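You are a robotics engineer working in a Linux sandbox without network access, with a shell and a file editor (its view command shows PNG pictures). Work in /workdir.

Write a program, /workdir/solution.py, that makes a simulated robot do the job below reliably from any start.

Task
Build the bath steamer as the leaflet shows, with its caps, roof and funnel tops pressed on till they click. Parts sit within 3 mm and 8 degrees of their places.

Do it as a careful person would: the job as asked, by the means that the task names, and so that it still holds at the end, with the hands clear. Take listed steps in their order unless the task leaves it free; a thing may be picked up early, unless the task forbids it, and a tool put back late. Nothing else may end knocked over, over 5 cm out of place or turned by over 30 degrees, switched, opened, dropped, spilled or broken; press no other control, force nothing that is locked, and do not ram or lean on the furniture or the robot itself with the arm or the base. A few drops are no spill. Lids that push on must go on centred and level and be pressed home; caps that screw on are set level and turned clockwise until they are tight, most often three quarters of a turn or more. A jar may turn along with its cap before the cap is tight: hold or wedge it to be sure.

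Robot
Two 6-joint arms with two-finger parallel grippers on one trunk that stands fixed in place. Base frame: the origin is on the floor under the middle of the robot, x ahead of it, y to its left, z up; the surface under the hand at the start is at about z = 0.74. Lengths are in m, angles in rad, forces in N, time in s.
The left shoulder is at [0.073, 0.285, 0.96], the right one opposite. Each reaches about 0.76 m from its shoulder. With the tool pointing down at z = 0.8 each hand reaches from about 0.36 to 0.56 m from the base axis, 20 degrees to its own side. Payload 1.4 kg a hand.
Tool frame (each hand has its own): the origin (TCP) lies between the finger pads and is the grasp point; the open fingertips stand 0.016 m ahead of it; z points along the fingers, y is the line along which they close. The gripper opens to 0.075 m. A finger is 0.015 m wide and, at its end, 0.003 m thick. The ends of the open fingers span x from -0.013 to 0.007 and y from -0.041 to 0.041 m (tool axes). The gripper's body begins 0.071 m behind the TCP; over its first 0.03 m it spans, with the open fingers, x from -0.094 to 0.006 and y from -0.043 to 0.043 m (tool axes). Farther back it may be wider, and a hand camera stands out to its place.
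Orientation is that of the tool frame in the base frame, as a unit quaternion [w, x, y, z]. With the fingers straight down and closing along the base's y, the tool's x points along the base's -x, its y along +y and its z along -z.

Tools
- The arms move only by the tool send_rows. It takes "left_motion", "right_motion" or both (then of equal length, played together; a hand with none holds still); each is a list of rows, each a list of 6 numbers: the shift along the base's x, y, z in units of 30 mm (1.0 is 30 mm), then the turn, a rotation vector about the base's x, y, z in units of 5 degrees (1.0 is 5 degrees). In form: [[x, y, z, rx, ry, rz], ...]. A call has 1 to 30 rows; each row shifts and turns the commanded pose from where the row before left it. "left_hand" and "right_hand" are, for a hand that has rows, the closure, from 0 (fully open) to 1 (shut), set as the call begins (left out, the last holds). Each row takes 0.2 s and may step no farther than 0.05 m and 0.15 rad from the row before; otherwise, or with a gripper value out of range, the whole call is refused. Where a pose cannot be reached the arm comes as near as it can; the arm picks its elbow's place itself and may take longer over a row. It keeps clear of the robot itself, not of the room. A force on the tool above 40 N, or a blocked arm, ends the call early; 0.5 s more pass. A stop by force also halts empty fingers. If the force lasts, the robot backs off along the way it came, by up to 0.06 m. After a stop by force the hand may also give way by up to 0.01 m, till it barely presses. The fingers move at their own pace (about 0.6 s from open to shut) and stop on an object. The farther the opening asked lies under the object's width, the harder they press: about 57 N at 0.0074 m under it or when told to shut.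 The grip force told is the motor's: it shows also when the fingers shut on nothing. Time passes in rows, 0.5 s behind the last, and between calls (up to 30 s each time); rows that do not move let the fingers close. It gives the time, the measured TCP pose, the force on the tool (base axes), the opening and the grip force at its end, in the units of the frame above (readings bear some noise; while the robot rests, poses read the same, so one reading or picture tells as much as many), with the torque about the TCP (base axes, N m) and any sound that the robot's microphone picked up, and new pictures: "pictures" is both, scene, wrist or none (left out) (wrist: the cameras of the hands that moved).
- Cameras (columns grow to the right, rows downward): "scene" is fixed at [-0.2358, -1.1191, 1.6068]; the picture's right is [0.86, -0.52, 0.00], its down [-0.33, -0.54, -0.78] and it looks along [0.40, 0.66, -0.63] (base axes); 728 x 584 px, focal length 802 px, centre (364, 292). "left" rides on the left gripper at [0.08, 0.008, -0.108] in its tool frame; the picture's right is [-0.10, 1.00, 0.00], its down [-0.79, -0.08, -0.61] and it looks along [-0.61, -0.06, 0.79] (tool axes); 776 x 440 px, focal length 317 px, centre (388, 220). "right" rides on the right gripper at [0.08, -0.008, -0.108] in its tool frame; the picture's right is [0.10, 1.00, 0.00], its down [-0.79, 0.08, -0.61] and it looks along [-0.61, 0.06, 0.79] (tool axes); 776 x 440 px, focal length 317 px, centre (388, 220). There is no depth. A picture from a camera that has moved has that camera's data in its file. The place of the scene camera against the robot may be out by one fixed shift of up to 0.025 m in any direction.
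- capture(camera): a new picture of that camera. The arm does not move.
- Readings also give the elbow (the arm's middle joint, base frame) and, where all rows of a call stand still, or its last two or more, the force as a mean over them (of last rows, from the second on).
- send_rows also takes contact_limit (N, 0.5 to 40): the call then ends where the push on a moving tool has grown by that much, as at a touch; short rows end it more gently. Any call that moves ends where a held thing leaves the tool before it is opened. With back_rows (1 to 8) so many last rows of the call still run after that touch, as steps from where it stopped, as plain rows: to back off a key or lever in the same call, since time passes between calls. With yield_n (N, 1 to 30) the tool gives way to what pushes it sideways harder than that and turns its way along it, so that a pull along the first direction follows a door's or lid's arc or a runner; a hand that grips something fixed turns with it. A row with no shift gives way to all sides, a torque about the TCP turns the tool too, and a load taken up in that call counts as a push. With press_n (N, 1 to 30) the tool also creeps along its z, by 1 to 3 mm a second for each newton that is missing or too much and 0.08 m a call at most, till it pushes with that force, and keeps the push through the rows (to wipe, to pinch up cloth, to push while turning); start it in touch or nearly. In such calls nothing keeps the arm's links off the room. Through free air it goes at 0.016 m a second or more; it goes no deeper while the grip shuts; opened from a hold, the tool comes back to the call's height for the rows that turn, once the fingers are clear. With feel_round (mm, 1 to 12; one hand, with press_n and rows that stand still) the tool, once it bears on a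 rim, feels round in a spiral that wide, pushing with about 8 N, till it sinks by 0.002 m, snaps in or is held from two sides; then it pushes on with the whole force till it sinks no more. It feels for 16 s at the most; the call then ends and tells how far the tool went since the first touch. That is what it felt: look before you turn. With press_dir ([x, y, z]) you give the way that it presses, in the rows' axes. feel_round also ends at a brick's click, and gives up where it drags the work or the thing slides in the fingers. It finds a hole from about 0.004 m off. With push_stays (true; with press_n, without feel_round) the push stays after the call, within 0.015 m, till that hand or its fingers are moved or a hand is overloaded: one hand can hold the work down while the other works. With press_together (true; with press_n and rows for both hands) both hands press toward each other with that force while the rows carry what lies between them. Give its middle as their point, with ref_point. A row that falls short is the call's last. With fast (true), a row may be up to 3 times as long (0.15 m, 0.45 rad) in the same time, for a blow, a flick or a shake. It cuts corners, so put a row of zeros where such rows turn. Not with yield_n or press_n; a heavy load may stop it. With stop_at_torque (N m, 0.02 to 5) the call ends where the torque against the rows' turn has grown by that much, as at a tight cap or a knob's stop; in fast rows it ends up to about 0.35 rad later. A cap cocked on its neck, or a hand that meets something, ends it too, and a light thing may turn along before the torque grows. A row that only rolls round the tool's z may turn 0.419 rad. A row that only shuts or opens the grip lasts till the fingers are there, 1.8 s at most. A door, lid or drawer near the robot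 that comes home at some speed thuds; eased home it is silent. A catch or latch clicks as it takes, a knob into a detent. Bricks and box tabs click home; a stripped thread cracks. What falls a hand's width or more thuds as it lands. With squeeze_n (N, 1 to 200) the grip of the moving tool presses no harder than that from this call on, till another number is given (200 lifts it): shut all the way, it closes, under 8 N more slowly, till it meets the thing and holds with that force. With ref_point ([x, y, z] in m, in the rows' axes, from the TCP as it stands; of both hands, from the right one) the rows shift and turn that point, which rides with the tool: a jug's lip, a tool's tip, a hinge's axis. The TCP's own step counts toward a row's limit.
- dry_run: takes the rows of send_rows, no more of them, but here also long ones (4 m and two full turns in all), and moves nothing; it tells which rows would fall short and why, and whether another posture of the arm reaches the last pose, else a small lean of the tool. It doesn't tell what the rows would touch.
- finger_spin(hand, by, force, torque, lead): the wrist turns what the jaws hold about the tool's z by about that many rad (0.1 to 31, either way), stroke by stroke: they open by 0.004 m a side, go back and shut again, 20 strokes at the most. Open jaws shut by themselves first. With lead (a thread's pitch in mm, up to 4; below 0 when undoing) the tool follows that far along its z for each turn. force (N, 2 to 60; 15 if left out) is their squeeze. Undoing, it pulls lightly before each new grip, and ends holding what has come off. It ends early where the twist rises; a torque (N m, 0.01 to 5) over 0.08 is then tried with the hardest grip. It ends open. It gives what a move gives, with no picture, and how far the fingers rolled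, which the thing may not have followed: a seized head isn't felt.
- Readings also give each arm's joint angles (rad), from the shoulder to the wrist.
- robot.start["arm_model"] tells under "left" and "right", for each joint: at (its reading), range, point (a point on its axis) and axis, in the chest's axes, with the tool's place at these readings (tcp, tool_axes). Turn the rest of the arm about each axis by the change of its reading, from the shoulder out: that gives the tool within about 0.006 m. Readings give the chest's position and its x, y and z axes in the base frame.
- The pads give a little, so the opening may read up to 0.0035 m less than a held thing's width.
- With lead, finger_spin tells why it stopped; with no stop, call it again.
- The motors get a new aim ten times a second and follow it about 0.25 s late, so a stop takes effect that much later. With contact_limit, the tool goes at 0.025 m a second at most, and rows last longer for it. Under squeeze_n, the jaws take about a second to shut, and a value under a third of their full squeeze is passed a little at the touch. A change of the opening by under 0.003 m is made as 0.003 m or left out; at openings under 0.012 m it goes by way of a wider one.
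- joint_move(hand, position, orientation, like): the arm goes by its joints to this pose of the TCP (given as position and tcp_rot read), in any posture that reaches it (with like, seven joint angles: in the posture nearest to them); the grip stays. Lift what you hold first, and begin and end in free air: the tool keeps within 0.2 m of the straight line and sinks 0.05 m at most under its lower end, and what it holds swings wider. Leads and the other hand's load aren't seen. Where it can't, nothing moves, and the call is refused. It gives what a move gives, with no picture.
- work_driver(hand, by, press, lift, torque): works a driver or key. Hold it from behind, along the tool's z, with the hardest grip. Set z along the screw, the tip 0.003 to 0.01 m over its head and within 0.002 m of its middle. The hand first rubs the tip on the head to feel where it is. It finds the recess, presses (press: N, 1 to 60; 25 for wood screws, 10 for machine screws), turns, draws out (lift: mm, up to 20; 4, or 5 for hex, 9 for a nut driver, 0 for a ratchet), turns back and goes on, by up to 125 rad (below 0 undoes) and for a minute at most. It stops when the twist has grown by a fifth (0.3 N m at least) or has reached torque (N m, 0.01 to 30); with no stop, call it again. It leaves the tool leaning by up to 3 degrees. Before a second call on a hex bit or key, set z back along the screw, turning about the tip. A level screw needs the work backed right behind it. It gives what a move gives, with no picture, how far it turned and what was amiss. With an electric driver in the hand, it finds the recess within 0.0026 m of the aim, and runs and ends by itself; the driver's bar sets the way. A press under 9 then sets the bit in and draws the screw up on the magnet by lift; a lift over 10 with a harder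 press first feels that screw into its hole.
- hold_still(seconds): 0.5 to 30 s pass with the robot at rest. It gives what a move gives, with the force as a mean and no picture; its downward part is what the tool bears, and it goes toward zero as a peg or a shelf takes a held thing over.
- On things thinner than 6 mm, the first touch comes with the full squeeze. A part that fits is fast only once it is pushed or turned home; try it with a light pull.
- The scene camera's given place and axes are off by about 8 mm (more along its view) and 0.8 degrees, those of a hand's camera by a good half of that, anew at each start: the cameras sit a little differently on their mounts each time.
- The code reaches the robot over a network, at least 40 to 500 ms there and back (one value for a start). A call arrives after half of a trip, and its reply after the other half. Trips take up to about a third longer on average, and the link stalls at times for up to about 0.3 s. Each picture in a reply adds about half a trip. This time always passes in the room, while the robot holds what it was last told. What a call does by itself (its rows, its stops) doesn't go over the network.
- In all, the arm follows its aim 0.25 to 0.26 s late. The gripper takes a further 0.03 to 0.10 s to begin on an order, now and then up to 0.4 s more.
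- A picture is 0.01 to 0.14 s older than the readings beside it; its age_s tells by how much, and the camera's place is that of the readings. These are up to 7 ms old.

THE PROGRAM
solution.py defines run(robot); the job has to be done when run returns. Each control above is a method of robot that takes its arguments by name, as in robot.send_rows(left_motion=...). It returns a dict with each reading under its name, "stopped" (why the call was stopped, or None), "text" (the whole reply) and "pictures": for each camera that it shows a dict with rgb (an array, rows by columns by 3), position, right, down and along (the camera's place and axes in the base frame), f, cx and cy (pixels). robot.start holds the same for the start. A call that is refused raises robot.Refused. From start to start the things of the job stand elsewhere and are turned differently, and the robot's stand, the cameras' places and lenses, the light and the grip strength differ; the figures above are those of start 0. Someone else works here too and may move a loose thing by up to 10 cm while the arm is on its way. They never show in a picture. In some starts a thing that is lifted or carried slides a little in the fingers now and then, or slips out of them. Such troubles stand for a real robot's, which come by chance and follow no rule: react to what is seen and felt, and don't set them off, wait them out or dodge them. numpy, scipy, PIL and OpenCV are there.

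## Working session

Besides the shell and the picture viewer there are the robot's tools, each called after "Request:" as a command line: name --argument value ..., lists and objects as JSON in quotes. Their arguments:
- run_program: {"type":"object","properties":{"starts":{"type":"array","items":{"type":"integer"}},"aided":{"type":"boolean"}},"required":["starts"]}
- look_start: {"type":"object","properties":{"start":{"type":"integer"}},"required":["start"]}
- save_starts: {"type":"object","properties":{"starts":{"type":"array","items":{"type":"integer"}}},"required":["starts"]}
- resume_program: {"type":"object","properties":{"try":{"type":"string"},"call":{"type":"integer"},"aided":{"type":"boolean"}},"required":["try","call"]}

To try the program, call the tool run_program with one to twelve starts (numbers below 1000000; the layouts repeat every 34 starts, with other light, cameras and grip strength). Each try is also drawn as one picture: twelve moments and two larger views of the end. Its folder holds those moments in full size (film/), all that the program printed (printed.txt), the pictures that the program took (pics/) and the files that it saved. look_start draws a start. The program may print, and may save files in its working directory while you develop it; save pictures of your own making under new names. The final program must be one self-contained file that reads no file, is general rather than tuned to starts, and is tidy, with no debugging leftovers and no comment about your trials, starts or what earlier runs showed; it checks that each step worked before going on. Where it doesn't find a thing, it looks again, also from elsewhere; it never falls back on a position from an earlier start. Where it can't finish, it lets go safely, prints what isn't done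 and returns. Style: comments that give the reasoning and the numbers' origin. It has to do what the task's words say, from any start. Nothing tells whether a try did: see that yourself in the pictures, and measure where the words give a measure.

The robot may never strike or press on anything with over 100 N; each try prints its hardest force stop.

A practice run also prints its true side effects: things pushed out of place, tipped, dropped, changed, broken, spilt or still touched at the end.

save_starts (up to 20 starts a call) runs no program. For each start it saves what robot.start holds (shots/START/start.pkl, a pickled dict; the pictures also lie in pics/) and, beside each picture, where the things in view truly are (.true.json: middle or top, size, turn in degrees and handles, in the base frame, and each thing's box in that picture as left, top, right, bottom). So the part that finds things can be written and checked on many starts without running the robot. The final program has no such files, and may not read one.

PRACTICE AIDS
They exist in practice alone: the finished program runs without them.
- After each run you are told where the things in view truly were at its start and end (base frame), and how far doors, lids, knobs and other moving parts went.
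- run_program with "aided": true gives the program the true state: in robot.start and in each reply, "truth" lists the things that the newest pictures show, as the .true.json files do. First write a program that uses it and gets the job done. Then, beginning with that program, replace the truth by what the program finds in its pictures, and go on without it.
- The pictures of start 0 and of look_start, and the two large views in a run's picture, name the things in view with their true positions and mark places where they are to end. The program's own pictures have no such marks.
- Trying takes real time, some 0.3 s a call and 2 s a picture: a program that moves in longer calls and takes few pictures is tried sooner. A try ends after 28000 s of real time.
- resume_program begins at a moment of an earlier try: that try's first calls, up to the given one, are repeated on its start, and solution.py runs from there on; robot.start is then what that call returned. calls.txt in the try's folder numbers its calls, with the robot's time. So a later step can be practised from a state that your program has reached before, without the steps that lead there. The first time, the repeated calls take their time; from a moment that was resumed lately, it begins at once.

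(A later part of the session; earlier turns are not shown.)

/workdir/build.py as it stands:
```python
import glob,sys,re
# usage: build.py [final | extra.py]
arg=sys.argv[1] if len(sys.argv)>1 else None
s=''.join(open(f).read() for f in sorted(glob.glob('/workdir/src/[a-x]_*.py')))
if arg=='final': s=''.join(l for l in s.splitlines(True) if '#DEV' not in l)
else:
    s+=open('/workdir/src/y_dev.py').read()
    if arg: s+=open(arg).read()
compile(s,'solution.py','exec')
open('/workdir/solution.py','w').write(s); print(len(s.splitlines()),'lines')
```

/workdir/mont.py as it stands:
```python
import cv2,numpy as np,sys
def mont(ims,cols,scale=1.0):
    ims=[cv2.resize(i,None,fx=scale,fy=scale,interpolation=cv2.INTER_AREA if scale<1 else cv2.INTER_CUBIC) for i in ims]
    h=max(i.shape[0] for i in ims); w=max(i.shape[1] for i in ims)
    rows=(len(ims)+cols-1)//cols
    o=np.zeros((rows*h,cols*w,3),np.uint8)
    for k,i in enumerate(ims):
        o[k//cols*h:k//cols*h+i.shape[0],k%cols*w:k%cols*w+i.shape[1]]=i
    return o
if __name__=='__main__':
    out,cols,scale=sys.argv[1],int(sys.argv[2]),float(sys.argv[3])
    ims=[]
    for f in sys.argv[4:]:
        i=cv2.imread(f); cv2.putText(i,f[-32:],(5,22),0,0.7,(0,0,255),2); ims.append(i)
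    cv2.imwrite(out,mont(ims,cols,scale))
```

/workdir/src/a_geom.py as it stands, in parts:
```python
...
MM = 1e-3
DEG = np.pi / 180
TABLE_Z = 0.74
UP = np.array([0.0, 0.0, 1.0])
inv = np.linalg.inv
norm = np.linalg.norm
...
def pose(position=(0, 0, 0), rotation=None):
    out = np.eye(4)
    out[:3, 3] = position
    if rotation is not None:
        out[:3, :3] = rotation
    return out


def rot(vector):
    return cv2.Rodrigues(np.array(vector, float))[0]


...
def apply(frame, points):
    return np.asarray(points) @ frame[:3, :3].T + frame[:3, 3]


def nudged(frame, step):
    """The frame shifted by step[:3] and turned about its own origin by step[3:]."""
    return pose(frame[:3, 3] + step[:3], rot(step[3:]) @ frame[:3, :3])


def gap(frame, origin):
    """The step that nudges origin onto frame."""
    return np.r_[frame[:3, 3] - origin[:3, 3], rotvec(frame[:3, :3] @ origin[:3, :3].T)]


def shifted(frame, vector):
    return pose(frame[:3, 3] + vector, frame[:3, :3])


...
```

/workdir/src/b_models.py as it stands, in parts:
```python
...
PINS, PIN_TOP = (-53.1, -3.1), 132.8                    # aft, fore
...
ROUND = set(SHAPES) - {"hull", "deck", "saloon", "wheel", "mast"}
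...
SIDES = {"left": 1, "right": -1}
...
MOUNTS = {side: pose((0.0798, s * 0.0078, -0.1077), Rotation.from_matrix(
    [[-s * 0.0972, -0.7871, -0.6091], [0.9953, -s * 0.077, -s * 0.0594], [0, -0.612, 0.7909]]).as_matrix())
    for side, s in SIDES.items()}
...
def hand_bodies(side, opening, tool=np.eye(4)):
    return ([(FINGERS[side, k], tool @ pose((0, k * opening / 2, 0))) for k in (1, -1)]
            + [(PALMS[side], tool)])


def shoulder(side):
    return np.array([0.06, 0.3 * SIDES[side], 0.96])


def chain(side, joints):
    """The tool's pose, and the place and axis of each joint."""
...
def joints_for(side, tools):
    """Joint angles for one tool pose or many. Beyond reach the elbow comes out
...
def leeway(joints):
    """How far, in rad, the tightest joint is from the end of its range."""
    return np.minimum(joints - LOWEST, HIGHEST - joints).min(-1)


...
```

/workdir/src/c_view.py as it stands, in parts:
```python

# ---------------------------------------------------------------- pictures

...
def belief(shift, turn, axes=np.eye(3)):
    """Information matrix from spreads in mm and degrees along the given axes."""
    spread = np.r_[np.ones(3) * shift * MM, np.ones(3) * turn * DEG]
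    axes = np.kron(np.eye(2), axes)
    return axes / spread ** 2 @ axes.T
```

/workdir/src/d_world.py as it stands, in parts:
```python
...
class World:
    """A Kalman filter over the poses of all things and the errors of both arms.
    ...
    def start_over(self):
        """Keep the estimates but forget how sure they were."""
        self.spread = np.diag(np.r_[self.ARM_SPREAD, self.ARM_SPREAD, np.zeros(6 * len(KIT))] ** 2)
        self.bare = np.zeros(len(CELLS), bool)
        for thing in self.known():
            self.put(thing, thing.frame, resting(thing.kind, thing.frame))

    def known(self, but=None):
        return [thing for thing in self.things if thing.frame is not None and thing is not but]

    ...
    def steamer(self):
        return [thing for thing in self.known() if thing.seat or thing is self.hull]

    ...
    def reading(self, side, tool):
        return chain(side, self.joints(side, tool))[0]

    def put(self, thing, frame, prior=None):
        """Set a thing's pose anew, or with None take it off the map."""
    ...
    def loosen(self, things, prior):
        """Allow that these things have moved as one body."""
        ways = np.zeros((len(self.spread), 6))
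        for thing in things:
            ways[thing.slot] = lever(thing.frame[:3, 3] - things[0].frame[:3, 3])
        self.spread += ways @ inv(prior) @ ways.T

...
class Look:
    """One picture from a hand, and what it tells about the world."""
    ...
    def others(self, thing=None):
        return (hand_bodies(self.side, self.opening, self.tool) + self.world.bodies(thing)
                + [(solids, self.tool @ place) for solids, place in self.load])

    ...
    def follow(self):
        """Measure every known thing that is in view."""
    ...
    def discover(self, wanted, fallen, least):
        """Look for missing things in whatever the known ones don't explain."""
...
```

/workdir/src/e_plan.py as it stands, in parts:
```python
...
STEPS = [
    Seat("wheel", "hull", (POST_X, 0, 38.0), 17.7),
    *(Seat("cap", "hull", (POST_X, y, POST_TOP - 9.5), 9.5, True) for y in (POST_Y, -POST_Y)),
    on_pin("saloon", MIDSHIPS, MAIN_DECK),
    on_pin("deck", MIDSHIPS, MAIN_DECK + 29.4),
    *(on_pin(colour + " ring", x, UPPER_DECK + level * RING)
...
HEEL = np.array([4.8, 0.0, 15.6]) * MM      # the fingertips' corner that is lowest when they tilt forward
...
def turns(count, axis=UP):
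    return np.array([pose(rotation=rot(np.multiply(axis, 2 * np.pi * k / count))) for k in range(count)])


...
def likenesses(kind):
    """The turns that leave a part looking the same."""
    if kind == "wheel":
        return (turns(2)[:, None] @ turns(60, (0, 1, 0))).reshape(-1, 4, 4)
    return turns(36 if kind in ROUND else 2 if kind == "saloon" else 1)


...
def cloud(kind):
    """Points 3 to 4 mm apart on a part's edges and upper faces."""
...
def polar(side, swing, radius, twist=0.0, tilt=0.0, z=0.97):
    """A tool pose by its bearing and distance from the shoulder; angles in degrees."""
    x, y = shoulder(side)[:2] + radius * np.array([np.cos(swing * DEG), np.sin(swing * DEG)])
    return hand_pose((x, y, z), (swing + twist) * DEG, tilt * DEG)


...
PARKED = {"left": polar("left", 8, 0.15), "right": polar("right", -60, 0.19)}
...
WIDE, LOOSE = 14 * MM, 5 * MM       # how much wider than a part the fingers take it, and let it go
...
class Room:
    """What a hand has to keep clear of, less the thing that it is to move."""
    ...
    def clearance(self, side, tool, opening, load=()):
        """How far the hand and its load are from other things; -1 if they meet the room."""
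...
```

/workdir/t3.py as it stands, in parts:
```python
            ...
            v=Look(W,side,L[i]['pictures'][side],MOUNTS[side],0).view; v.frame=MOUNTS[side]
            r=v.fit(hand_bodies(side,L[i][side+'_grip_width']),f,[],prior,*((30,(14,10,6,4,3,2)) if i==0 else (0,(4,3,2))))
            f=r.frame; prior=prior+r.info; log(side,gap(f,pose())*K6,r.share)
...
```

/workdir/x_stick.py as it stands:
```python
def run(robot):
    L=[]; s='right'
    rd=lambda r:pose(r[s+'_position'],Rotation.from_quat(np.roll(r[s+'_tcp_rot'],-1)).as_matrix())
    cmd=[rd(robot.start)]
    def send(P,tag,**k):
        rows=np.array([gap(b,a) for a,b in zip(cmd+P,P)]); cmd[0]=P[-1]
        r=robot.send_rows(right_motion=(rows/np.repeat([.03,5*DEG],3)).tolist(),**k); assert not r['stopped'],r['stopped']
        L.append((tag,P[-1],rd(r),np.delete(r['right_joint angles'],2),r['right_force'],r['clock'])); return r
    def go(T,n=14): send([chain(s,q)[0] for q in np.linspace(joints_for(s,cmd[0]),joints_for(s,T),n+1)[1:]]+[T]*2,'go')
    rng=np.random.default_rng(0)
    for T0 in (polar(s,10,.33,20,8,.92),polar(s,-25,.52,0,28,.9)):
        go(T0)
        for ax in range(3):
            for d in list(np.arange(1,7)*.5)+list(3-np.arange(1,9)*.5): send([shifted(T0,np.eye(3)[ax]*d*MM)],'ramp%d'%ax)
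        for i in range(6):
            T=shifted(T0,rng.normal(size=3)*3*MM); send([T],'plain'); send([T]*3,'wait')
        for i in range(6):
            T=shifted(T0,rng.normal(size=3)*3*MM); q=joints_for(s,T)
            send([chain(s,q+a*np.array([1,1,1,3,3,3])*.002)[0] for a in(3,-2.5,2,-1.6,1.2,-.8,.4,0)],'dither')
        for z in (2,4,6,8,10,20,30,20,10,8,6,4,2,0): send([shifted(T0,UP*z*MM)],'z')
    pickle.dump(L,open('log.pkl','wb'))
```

```bash
cd /workdir && cat > src/f_arm.py <<'E'


# ---------------------------------------------------------------- moving

class Trouble(Exception):
    """A step didn't go as meant; the job looks again and has another go."""


class Arm:
    """One arm. Poses named 'tool' are true ones; 'read' and 'command' are as the motors have them."""

    def __init__(self, robot, world, side):
        self.robot, self.world, self.side = robot, world, side
        self.mount = MOUNTS[side]
        self.held = self.hold = None       # the thing in the fingers, and its pose in the tool's frame
        self.trim = np.zeros(3)            # added to commands to make up for friction and sag
        self.clicks = 0
        self.note(robot.start)
        self.command = self.read

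    def note(self, reply):
        self.reply = reply
        turn = Rotation.from_quat(np.roll(reply[self.side + "_tcp_rot"], -1))
        self.read = pose(reply[self.side + "_position"], turn.as_matrix())
        self.opening = reply[self.side + "_grip_width"]
        self.force = np.array(reply[self.side + "_force"])
        self.picture = (reply.get("pictures") or {}).get(self.side)

    @property
    def tool(self):
        return self.world.tool(self.side, self.read)[0]

    @property
    def load(self):
        return [(self.held.solids, self.hold)] if self.held else []

    def send(self, commands, opening=None, **options):
        """Play commanded poses, one a row; gives the reason if the robot stopped early."""
        if opening is not None:
            options[self.side + "_hand"] = float(np.clip(1 - opening / 0.0755, 0, 1))
        for first in range(0, len(commands), 30):
            batch = commands[first:first + 30]
            rows = np.array([gap(b, a) for a, b in zip([self.command] + batch, batch)])
            options[self.side + "_motion"] = (rows / np.repeat((30 * MM, 5 * DEG), 3)).tolist()
            self.note(self.robot.send_rows(**options))
            self.clicks += "click" in self.reply["text"]
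            # After a stop the robot takes the measured pose for the commanded one.
            self.command = self.read if self.reply["stopped"] else batch[-1]
            sent(self, batch, options)  #DEV
            if self.reply["stopped"]:
                return self.reply["stopped"]
        return None

    def play(self, way, pace=0.04, **options):
        """Follow a list of readings in rows of at most pace (m) and 0.13 rad."""
        commands = [self.command]
        for read in way:
            step, start = gap(shifted(read, self.trim), commands[-1]), commands[-1]
            count = 1 + int(max(norm(step[:3]) / pace, norm(step[3:]) / 0.13))
            commands += [nudged(start, step * (i + 1) / count) for i in range(count)]
        stopped = self.send(commands[1:], **options)
        if stopped:
            raise Trouble(f"the {self.side} arm stopped: {stopped}")

    def move(self, tool, pace=0.02, **options):
        """Go straight to a pose."""
        self.play([self.world.reading(self.side, tool)], pace, **options)

    def steer(self, tool, gains=(0.6, 0.6, 0.0), pace=0.01):
        """Move, and trim the next command by a share of the miss, which it returns.
        What counts is the place of the held thing, if there is one."""
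        self.move(tool, pace)
        point = self.hold[:3, 3] if self.held else HEEL
        miss = apply(self.tool, point) - apply(tool, point)
        self.trim = (self.trim - gains * miss).clip(-12 * MM, 12 * MM)
        return miss

    def settle(self, tool, within, tries=5):
        for _ in range(tries):
            if (abs(self.steer(tool, 0.6)) < within).all():
                return True
        return False

    def fingers(self, opening, **options):
        self.send([self.command] * 2, opening, **options)

    def route(self, goal, opening):
        """Readings that lead to the goal: by the joints, and over all things if any are in the way."""
        world, side, room, start = self.world, self.side, Room(self.world), self.tool

        def between(a, b, straight=False):
            step = gap(b, a)
            count = 3 + int(max(norm(step[:3]) / 0.03, norm(step[3:]) / 0.11))
            if straight:
                return [nudged(a, step * share) for share in np.linspace(0, 1, count)]
            return [world.tool(side, chain(side, joints)[0])[0]
                    for joints in np.linspace(world.joints(side, a), world.joints(side, b), count)]

        def worth(way):
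            """Clearance, up to 15 mm, summed along a way; a touch rules it out."""
            if leeway(world.joints(side, np.array(way[1:-1]))).min() < 0:
                return -100.0
            clear = np.array([room.clearance(side, tool, opening, self.load) for tool in way[1:-1]])
            return np.minimum(clear - 0.015, 0).sum() - (clear < 0).sum()

        def climb(tool):
            if tool[2, 3] > level - 0.01:
                return [tool]
            out = (tool[:3, 3] - shoulder(side)) * (1, 1, 0)
            out /= norm(out)
            ways = [between(tool, nudged(tool, np.r_[UP * (level - tool[2, 3]) - out * back,
                                                     np.cross(out, UP) * lean * DEG]), True)
                    for lean in (0, 12, -12) for back in (0, 0.025, 0.05, -0.03)]
            return ways[0] if worth(ways[0]) > -0.02 else max(ways, key=worth)

        way = between(start, goal)
        if worth(way) < -0.005:
            hang = max([0.02] + [start[2, 3] - apply(start @ place, cloud(self.held.kind))[:, 2].min()
                                 for _, place in self.load])
            level = TABLE_Z + (PIN_TOP + 30) * MM + hang
            up, down = climb(start), climb(goal)
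            way = up[:-1] + between(up[-1], down[-1]) + down[-2::-1]
            if worth(way) < -0.5: log("poor route", worth(way))  #DEV
        return [world.reading(side, tool) for tool in way[1:]]

    def travel(self, goal, opening=None, **options):
        way = self.route(goal, max(self.opening, opening or 0))
        self.trim[:] = 0
        self.play(way + way[-1:], 0.045, opening=opening, **options)

    def view(self):
        picture = self.picture or self.robot.capture(camera=self.side)["pictures"][self.side]
        self.picture = None
        look = Look(self.world, self.side, picture, self.mount, self.opening)
        look.load = self.load
        return look

    def look(self):
        """Take a picture and measure the held thing and all that is in view."""
        look = self.view()
        if self.held:
            self.measure_hold(look)
        look.follow()
        shown(look)  #DEV
        return look

    def measure_hold(self, look):
        """The pads fix a thing across the fingers, but along them it can slide and swivel."""
        look.load = []
        body, fits = [(self.held.solids, inv(pose(HEEL)) @ self.hold)], []
        for slack, span, reaches in ((1, 0, (5, 3, 2)), (4, 24, (10, 6, 4, 3, 2))):
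            prior = belief((1.5 * slack, 0.5, 0.7 * slack), (0.7, 2 * slack, 0.7), look.tool[:3, :3])
            fits.append(look.view.fit(body, look.tool @ pose(HEEL), look.others(), prior, span, reaches))
            if fits[-1].share > 0.7:
                break
        fit = max(fits, key=lambda f: f.share)
        note(look, self.held, fit, 1)  #DEV
        log("  hold", fit.share, gap(inv(look.tool) @ fit.frame, pose(HEEL)) * K6)  #DEV
        if fit.share > 0.35:
            self.hold = inv(look.tool) @ fit.frame @ body[0][1]
            look.seen.add(self.held)
        look.load = self.load

    def find_mount(self, shots):
        """The camera sits some mm off its given place; the fingers' outline tells by how much."""
        frame, prior, span = np.eye(4), belief(4, 0.3), 30
        for picture, opening in shots:
            view = Look(self.world, self.side, picture, self.mount, opening).view
            view.frame = MOUNTS[self.side]
            fit = view.fit(hand_bodies(self.side, opening), frame, [], prior, span, (14, 10, 6, 4, 3, 2)[0 if span else 3:])
            frame, prior, span = fit.frame, prior + fit.info, 0
        self.mount = inv(frame) @ MOUNTS[self.side]
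E
cat > src/g_job.py <<'E'


# ---------------------------------------------------------------- the job

# Views that between them cover the table: swing, radius, twist and tilt as for polar().
SURVEY = {"left": ((-45, 0.2), (-55, 0.33), (-25, 0.33), (3, 0.3, 20), (3, 0.4, 20, 5),
                   (2, 0.48, 10, 20), (-15, 0.5, 0, 22), (-38, 0.5, 0, 22)),
          "right": ((0, 0.17), (-55, 0.33), (-15, 0.33), (40, 0.28), (25, 0.36),
                    (25, 0.5, 0, 22), (0, 0.49, 0, 22), (-28, 0.5, 0, 22))}


class Job:
    def __init__(self, robot):
        self.world = World()
        self.arms = {side: Arm(robot, self.world, side) for side in SIDES}
        self.busy = None

    def use(self, side):
        """Give an arm the table to itself."""
        if self.busy not in (None, side):
            self.arms[self.busy].travel(PARKED[self.busy])
        self.busy = side
        return self.arms[side]

    def survey(self):
        world, shots = self.world, []
        for side in ("right", "left"):
            arm = self.arms[side]
            first = (arm.picture, arm.opening)
            arm.travel(PARKED[side], 0.03, pictures="wrist")
            arm.find_mount([first, (arm.picture, arm.opening)])
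            shots += [(arm, *first), (arm, arm.picture, arm.opening)]
        for side in ("right", "left"):
            arm = self.use(side)
            for place in SURVEY[side]:
                arm.travel(polar(side, *place), 0.075, pictures="wrist")
                shots.append((arm, arm.picture, arm.opening))
        # The first pass starts from readings that are degrees off; the second one doesn't.
        for least in (0.65, 0.5):
            world.start_over()
            for arm, picture, opening in shots:
                look = Look(world, arm.side, picture, arm.mount, opening)
                look.follow()
                look.discover([thing for thing in world.things if thing.frame is None], False, least)
        log("missing", [thing for thing in world.things if thing.frame is None])  #DEV

    def parent(self, seat):
        return next(thing for thing in self.world.things if thing.kind == seat.parent)

    def goal(self, seat):
        return self.parent(seat).frame @ pose(np.array(seat.at) * MM)

    def pick(self, thing, plan):
        arm = self.use(plan.side)
        opening = min(plan.grip.width + WIDE, 0.0755)

        def aim():
            return alike(thing.kind, thing.frame, plan.pick @ inv(plan.grip.frame)) @ plan.grip.frame

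        top = apply(thing.frame, cloud(thing.kind))[:, 2].max()
        rise = UP * min(top + 0.012 - apply(plan.pick, HEEL)[2], 0.045)
        arm.travel(shifted(aim(), rise), opening, pictures="wrist")
        if thing not in arm.look().seen:
            raise Trouble(f"the {thing.kind} isn't where it was")
        arm.steer(shifted(aim(), rise / 2), 0.6)
        arm.settle(aim(), 0.8 * MM, 4)
        log("  at", gap(arm.tool, aim()) * K6, arm.force)  #DEV
        arm.fingers(0, squeeze_n=200)
        log("  width", arm.opening * 1e3, plan.grip.width * 1e3, gap(arm.tool, aim()) * K6, arm.force)  #DEV
        if abs(arm.opening - plan.grip.width) > 4 * MM:
            raise Trouble(f"the fingers missed the {thing.kind}")
        # Closing centres the part between the fingers and leaves the rest of the miss.
        miss = (inv(arm.tool) @ aim())[:3, 3] * (1, 0, 1)
        arm.held, arm.hold = thing, pose(miss) @ inv(plan.grip.frame)
        lifted = shifted(aim(), UP * 0.025)
        self.world.put(thing, None)
        arm.move(lifted, 0.01)

    def fit_in(self, arm, seat, plan):
        world, thing = self.world, arm.held

        def aim(height):
            part = alike(thing.kind, self.goal(seat), plan.place @ arm.hold)
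            return shifted(part @ inv(arm.hold), UP * height * MM)

        arm.travel(aim(seat.entry + 14), pictures="wrist")
        arm.look()
        arm.steer(aim(seat.entry + 8), 0.7)
        arm.steer(aim(seat.entry + 5), 0.6)
        arm.look()
        heights = [seat.entry + h for h in (3, 1, -1, -3, -6)]
        heights += list(np.arange(heights[-1] - 10, 5, -15)) + [0, -3]
        for height in heights:
            miss = arm.steer(aim(height), (0.5, 0.5, 0), 0.005)
            log("  h", float(height), miss * 1e3, arm.force)  #DEV
            if miss[2] > 5 * MM:
                break
        if seat.click:
            for force in (5, 10, 15, 20, 25):
                clicks = arm.clicks
                arm.send([arm.command] * 5, press_n=force, press_dir=[0, 0, -1])
                log("  press", force, gap(arm.tool, aim(0)) * K6, arm.force, arm.reply["text"][:100])  #DEV
                arm.command = arm.read
                arm.look()
                if arm.clicks > clicks:
                    break
        world.loosen(world.steamer(), belief((1, 1, 0.05), (0.05, 0.05, 0.5)))
        world.put(thing, aim(0) @ arm.hold, belief(2, 3))
        thing.seat, arm.held = seat, None
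        here = arm.tool
        arm.fingers(plan.grip.width + LOOSE)
        arm.move(shifted(here, UP * (seat.entry + 25) * MM), 0.015, pictures="wrist")
        arm.look()
        log("  sits", gap(thing.frame, alike(thing.kind, self.goal(seat), thing.frame)) * K6)  #DEV

    def step(self, seat):
        options = [(Room(self.world, thing).plan(seat.kind, thing.frame, self.goal(seat), (seat.entry + 14) * MM), thing)
                   for thing in self.world.known() if thing.kind == seat.kind and not thing.seat]
        plan, thing = min(options, key=lambda option: option[0].cost)
        log(seat.kind, plan.side, plan.cost, "call", CALLS[0])  #DEV
        self.pick(thing, plan)
        self.fit_in(self.arms[plan.side], seat, plan)


def alike(kind, frame, near):
    """The frame, turned in the ways that don't matter for this kind to be nearest to another."""
    def spun(start, axis):
        twist = Rotation.from_matrix((inv(start) @ near)[:3, :3]).as_quat()
        return start @ pose(rotation=rot(np.eye(3)[axis] * 2 * np.arctan2(twist[axis], twist[3])))

    if kind in ROUND:
        return spun(frame, 2)
    frames = [spun(f, 1) for f in frame @ turns(2)] if kind == "wheel" else frame @ likenesses(kind)
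    return min(frames, key=lambda f: norm(gap(f, near)[3:]))


def run(robot):
    job = Job(robot)
    try:
        job.survey()
        for seat in STEPS:
            checkpoint(job)  #DEV
            job.step(seat)
    finally:
        finish(job)  #DEV
E
cat > src/y_dev.py <<'E'

import pickle, time
K6=np.r_[[1e3]*3,[57.3]*3]
np.set_printoptions(precision=1,suppress=True,linewidth=200)
CALLS=[0]; SENT=[]; LOGS=[]; NPIC=[0]; QUIET=[False]
def log(*a):
    s=' '.join(('%.2f'%x if isinstance(x,float) else str(x)) for x in a)
    if QUIET[0]:
        with open('log.txt','a') as f: f.write(s+'\n')
    else: print(s)
def note(look,thing,fit,x):
    if hasattr(look.view,'last'): look.__dict__.setdefault('notes',[]).append((thing.kind,fit,x,look.view.last))
def sent(arm,batch,options):
    r=arm.reply
    SENT.append(dict(side=arm.side,cmd=batch[-1],read=arm.read,F=arm.force,T=r[arm.side+'_torque'],w=arm.opening,text=r['text'],n=CALLS[0],opt={k:v for k,v in options.items() if 'motion' not in k}))
    extra={k:v for k,v in r.items() if not k.startswith(('left','right','chest')) and k not in('text','pictures','clock','truth') and v}
    if extra: log('  !',CALLS[0],extra)
def drawlook(look,s=2):
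    im=cv2.resize(look.view.rgb[:,:,::-1].clip(0,255).astype('u1'),None,fx=s,fy=s,interpolation=cv2.INTER_CUBIC)
    for kind,fit,x,last in getattr(look,'notes',[]):
        if x<0 and fit.share<.4: continue
        for a,b,su,m in zip(*last[:4]):
            cv2.circle(im,tuple(((a+.5)*s).astype(int).tolist()),1,(0,255,0) if su>.2 and abs(m)<1 else (0,0,255) if su>.2 else (255,0,255),-1)
    im=im[::-1,::-1].copy()
    for kind,fit,x,last in getattr(look,'notes',[]):
        if x>0 or fit.share>.4: cv2.putText(im,'%s %.2f'%(kind,fit.share),tuple(((look.view.size-last[0].max(0))*s).astype(int).tolist()),0,.5,(255,255,255),1)
    return im
def shown(look):
    cv2.imwrite('l%04d.jpg'%CALLS[0],drawlook(look))
    bad=['%s:%.2f'%(a,f.share) for a,f,x,_ in getattr(look,'notes',[]) if x>0 and f.share<.55]
    if bad: log('  look',CALLS[0],*bad)
class Counted:
    def __init__(s,r): s.r=r; s.start=r.start; s.Refused=r.Refused
    def __getattr__(s,k):
        def f(**a):
            out=getattr(s.r,k)(**a); CALLS[0]+=1; return out
        return f
def state(job):
    w=job.world
    return dict(errors=w.errors,spread=w.spread,bare=w.bare,looked=w.looked,things=[(t.frame,None if t.seat is None else STEPS.index(t.seat),t.last) for t in w.things],arms={s:(a.mount,a.command,a.trim) for s,a in job.arms.items()},busy=job.busy,calls=CALLS[0])
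def checkpoint(job): pickle.dump(state(job),open('c%04d.pkl'%CALLS[0],'wb'))
def restore(w,c,job=None):
    w.errors,w.spread,w.bare,w.looked=c['errors'],c['spread'],c['bare'],c['looked']
    for t,(f,s,l) in zip(w.things,c['things']): t.frame,t.seat,t.last=f,None if s is None else STEPS[s],l
    if job:
        for s,a in job.arms.items(): a.mount,a.command,a.trim=c['arms'][s]; a.picture=None
        job.busy=c['busy']; CALLS[0]=c['calls']
def finish(job): pickle.dump(SENT,open('sent.pkl','wb'))
RESUME=None
_run=run
def run(robot):
    QUIET[0]=True; t=time.time()
    if RESUME:
        import base64,zlib
        Job.survey=lambda job:restore(job.world,pickle.loads(zlib.decompress(base64.b64decode(RESUME))),job)
    try: _run(Counted(robot))
    finally: log('real',time.time()-t,'cpu',time.process_time(),'calls',CALLS[0])
E
python3 build.py
```

```text
1393 lines
```

Request:
run_program --starts '[1]'

```text
start 1: the program crashed; ended at 146 s after 68 calls; force stops 0; side effects: none; picture: runs/010_start1/film.png
truly, at the start (base frame, m): steamer hull middle [0.399, -0.069, 0.806], turned -92.0 degrees; paddle wheel middle [0.222, 0.067, 0.766], turned 180.0 degrees; saloon middle [0.487, 0.299, 0.755], turned 178.0 degrees; upper deck middle [0.294, 0.31, 0.753], turned 84.0 degrees; wheelhouse middle [0.311, 0.158, 0.757], turned 2.0 degrees; lifebuoy middle [0.514, -0.387, 0.745], turned -38.0 degrees; red funnel ring middle [0.307, -0.174, 0.748], turned 57.0 degrees; blue funnel ring middle [0.491, -0.217, 0.748], turned -94.0 degrees; white funnel ring middle [0.251, -0.217, 0.748], turned 116.0 degrees; white funnel ring middle [0.504, -0.109, 0.748], turned -3.0 degrees; blue funnel ring middle [0.234, -0.052, 0.748], turned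 -99.0 degrees; red funnel ring middle [0.456, -0.267, 0.748], turned 81.0 degrees; toy captain middle [0.37, -0.282, 0.763], turned -151.0 degrees; toy sailor middle [0.302, -0.005, 0.763], turned -162.0 degrees; mast middle [0.5, -0.447, 0.788], turned 180.0 degrees; bearing cap middle [0.505, 0.223, 0.746], turned 149.0 degrees
truly, at the end (base frame, m): steamer hull middle [0.398, -0.069, 0.806], turned -93.0 degrees; paddle wheel middle [0.406, 0.082, 0.78], turned 87.0 degrees; saloon middle [0.487, 0.299, 0.755], turned 178.0 degrees; upper deck middle [0.294, 0.31, 0.753], turned 84.0 degrees; wheelhouse middle [0.311, 0.158, 0.757], turned 2.0 degrees; lifebuoy middle [0.514, -0.387, 0.745], turned -38.0 degrees; red funnel ring middle [0.307, -0.174, 0.748], turned 57.0 degrees; blue funnel ring middle [0.491, -0.217, 0.748], turned -94.0 degrees; white funnel ring middle [0.251, -0.217, 0.748], turned 116.0 degrees; white funnel ring middle [0.504, -0.109, 0.748], turned -3.0 degrees; blue funnel ring middle [0.234, -0.052, 0.748], turned -99.0 degrees; red funnel ring middle [0.456, -0.267, 0.748], turned 81.0 degrees; toy captain middle [0.37, -0.282, 0.763], turned -151.0 degrees; toy sailor middle [0.302, -0.005, 0.763], turned -162.0 degrees; mast middle [0.5, -0.447, 0.788], turned 180.0 degrees; bearing cap middle [0.505, 0.223, 0.746], turned 149.0 degrees
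Traceback (most recent call last):
  File "solution.py", line 1392, in run
    try: _run(Counted(robot))
         ~~~~^^^^^^^^^^^^^^^^
  File "solution.py", line 1334, in run
    job.step(seat)
    ~~~~~~~~^^^^^^
  File "solution.py", line 1312, in step
    self.pick(thing, plan)
    ~~~~~~~~~^^^^^^^^^^^^^
  File "solution.py", line 1255, in pick
    raise Trouble(f"the {thing.kind} isn't where it was")
<run_path>.Trouble: the cap isn't where it was
```

```bash
cd /workdir; cat runs/010_start1/log.txt | cut -c1-220 | head -120
```

```text
poor route -8.06
poor route -4.03
shifted roof [-0.3  3.6 -2.5  0.2 -0.3 -0.3]
deck turned 167.37 190.71
missing []
wheel left 1.98 call 19
  at [ 0.6 -0.6 -0.   0.5 -0.1 -0.2] [-0.7  0.6  1.4]
  width 43.00 44.20 [ 0.3 -0.2 -0.3  0.3 -0.  -0.3] [-1.   0.9 -0.3]
  hold 0.71 [ 1.  -0.   1.2  0.2 -6.9 -0. ]
  hold 0.70 [ 0.4 -0.   0.7  0.  -3.8  0.1]
  look 28 hull:0.53
  h 20.70 [-0.6  0.6 -0.3] [ 0.  -0.4  0.5]
  h 18.70 [-0.1  0.4 -0.9] [-1.6  0.6  0.3]
  h 16.70 [ 0.3  0.3 -1.2] [-1.4  1.7  0. ]
  h 14.70 [ 0.7 -0.2 -1. ] [ 0.  -0.9  0.6]
  h 11.70 [ 0.8 -0.2 -1. ] [-1.  -0.1  0.6]
  h 0.00 [-0.1  0.6  0.4] [-3.4  1.5  4. ]
  h -3.00 [-0.5  0.2  2.7] [-3.4  1.4  9. ]
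  look 37 hull:0.54
  sits [0.7 0.3 1.1 0.  0.1 0.3]
cap left 0.30 call 37
  at [-0.  -0.1 -0.1 -0.3  0.3  0.1] [-0.6 -0.3  0.2]
  width 21.60 22.60 [-0.3 -0.2 -0.5 -0.   0.2  0. ] [ 0.2 -0.1  1.6]
  hold 0.87 [-0.1  0.1  0.  -0.1  0.2 -0. ]
  hold 0.86 [-0.1 -0.   0.1 -0.1  0.2  0. ]
  h 12.50 [-0.2  0.3 -0. ] [ 0.1 -0.5  1.2]
  h 10.50 [-1.1 -0.1 -3. ] [ 3.1 -2.9 -0.8]
  h 8.50 [-0.5  0.1 -1.7] [-2.   0.9  0.4]
  h 6.50 [-0.2  0.2 -0.9] [-1.5  1.6 -0.5]
  h 3.50 [-0.8  0.4  0.8] [ 3.  -1.4  6.7]
  h 0.00 [-0.5  0.6  3.1] [-0.5  0.   7.7]
  ! 54 {'heard': 'snap'}
  h -3.00 [-1.2  0.4  4.7] [-2.8  2.7 10.7]
  press 5 [-0.7  0.1  2.6  0.3  0.4 -0.1] [-2.7  2.2  7.4] clock: 124.0
left_position: [0.4417, 0.0782, 0.8051]
left_tcp_rot: [0.081, 0.012, 0.996, 0.039]
left
  hold 0.90 [ 0.   0.1 -0.  -0.  -0.  -0. ]
  press 10 [-0.7  0.4  2.9  0.3  0.4  0. ] [-1.7  1.2 10.4] clock: 126.6
left_position: [0.4416, 0.0783, 0.8046]
left_tcp_rot: [0.08, 0.012, 0.996, 0.04]
left_f
  hold 0.89 [ 0.1  0.  -0.1 -0.  -0.1 -0. ]
  look 58 hull:0.55
  press 15 [-1.4  0.2  2.1  0.2  0.3  0.1] [ 1.   1.2 16. ] clock: 129.2
left_position: [0.4409, 0.0781, 0.8034]
left_tcp_rot: [0.08, 0.012, 0.996, 0.039]
left_
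  hold 0.89 [ 0.  0. -0. -0. -0. -0.]
shifted hull [-0.8 -1.5  0.8 -0.6  0.4 -0. ]
shifted white ring [-2.6  1.2 -0.1 -0.  -0.  -0.1]
  look 60 hull:0.51
  press 20 [-0.9  1.2  1.6  0.6  0.3  0.1] [-2.   2.8 17.5] clock: 131.8
left_position: [0.4408, 0.0787, 0.8019]
left_tcp_rot: [0.078, 0.012, 0.996, 0.038]
left
  hold 0.90 [-0.1 -0.1  0.  -0.   0.   0. ]
  look 62 hull:0.51
  press 25 [-1.   2.7 -1.1  1.4  0.2 -0. ] [ 0.   3.4 23.2] clock: 134.4
left_position: [0.4407, 0.0806, 0.7986]
left_tcp_rot: [0.078, 0.013, 0.996, 0.041]
left
  hold 0.89 [-0.4 -0.2 -0.1  0.  -0.3  0. ]
  look 64 hull:0.28 wheel:0.43
shifted wheel [-0.9  0.8  1.8  0.6 -0.1 -0. ]
shifted white ring [ 4.2 -3.4  0.3 -0.1 -0.1 -0.1]
  look 66 hull:0.54
  sits [-0.7  1.4  4.3  0.1 -0.1  0. ]
cap left 0.83 call 66
  look 68 hull:0.42 cap:0.46
real 167.85 cpu 30.49 calls 68
```

```bash
cd /workdir && python3 mont.py v/a.png 2 .62 runs/010_start1/l00{28,37,47,64,66,68}.jpg; ls runs/010_start1; python3 - <<'E'
from dev import *
S=pickle.load(open('runs/010_start1/sent.pkl','rb'))
print([s['text'][-200:] for s in S if s['n']==54])
D=[];T=[]
for s in S:
    q=joints_for(s['side'],s['read']); t,pl,ax=chain(s['side'],q); J=np.c_[np.cross(ax,t[:3,3]-pl),ax]
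    if 'press_n' in s['opt']: continue
    D.append(q-joints_for(s['side'],s['cmd'])); T.append(J@np.r_[s['F'],s['T']])
    if s['F'][2]>3.5: print(s['n'],D[-1]*1e3,T[-1]*10)
D=np.array(D);T=np.array(T)
for j in range(6): print(j,np.polyfit(D[:,j],T[:,j],1),np.corrcoef(D[:,j],T[:,j])[0,1])
E
```

```text
c0019.pkl
c0037.pkl
c0066.pkl
calls.txt
film
film.png
l0020.jpg
l0025.jpg
l0028.jpg
l0037.jpg
l0039.jpg
l0044.jpg
l0047.jpg
l0056.jpg
l0058.jpg
l0060.jpg
l0062.jpg
l0064.jpg
l0066.jpg
l0068.jpg
log.txt
pics
printed.txt
sent.pkl
solution.py
["0.284, 1.2211]\nleft joints allow a turn about the tool's z of: [2.618, -1.571]\nchest position: [-0.0002, 0.0, 0.9602]\nchest axes: [[1.0, 0.0, 0.0002], [0.0, 1.0, 0.0], [-0.0002, 0.0, 1.0]]\nheard: snap"]
34 [-0.276 -2.044 -5.594 10.853 -1.451  3.897] [  1.615 -11.083   3.082   8.178   0.493   1.932]
35 [ 0.591 -7.477 -6.041 16.743 -1.476  1.935] [  2.881 -30.902  -8.054   8.41    1.525   0.986]
36 [-0.158 -1.506 -8.295 18.651  1.382  1.132] [  4.262 -26.564 -17.394  -2.002   0.28   -0.603]
52 [ 0.013 -4.419 -1.754 13.165  1.899  0.407] [ -1.504 -33.482 -26.075  -7.366   0.456   0.622]
53 [ 0.076 -8.061 -5.049 20.963  3.532 -1.557] [  1.307 -31.964 -15.999   1.918  -0.032  -0.454]
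54 [  0.469 -12.297  -3.91   25.881   2.587  -0.977] [ -4.39  -39.338 -11.55   10.552   1.257  -1.153]
65 [  0.22   20.695   8.154 -33.529  -4.216   0.083] [ -1.067 -14.825   0.617   8.511  -0.384  -0.822]
0 [-2.758  0.011] -0.026038839995278954
1 [16.961 -0.323] 0.17389875097884752
2 [ 5.463 -0.03 ] 0.07522997892802004
3 [2.532 0.141] 0.06941469298001178
4 [1.387 0.005] 0.07256924033728804
5 [2.611 0.001] 0.2082977512662081
```

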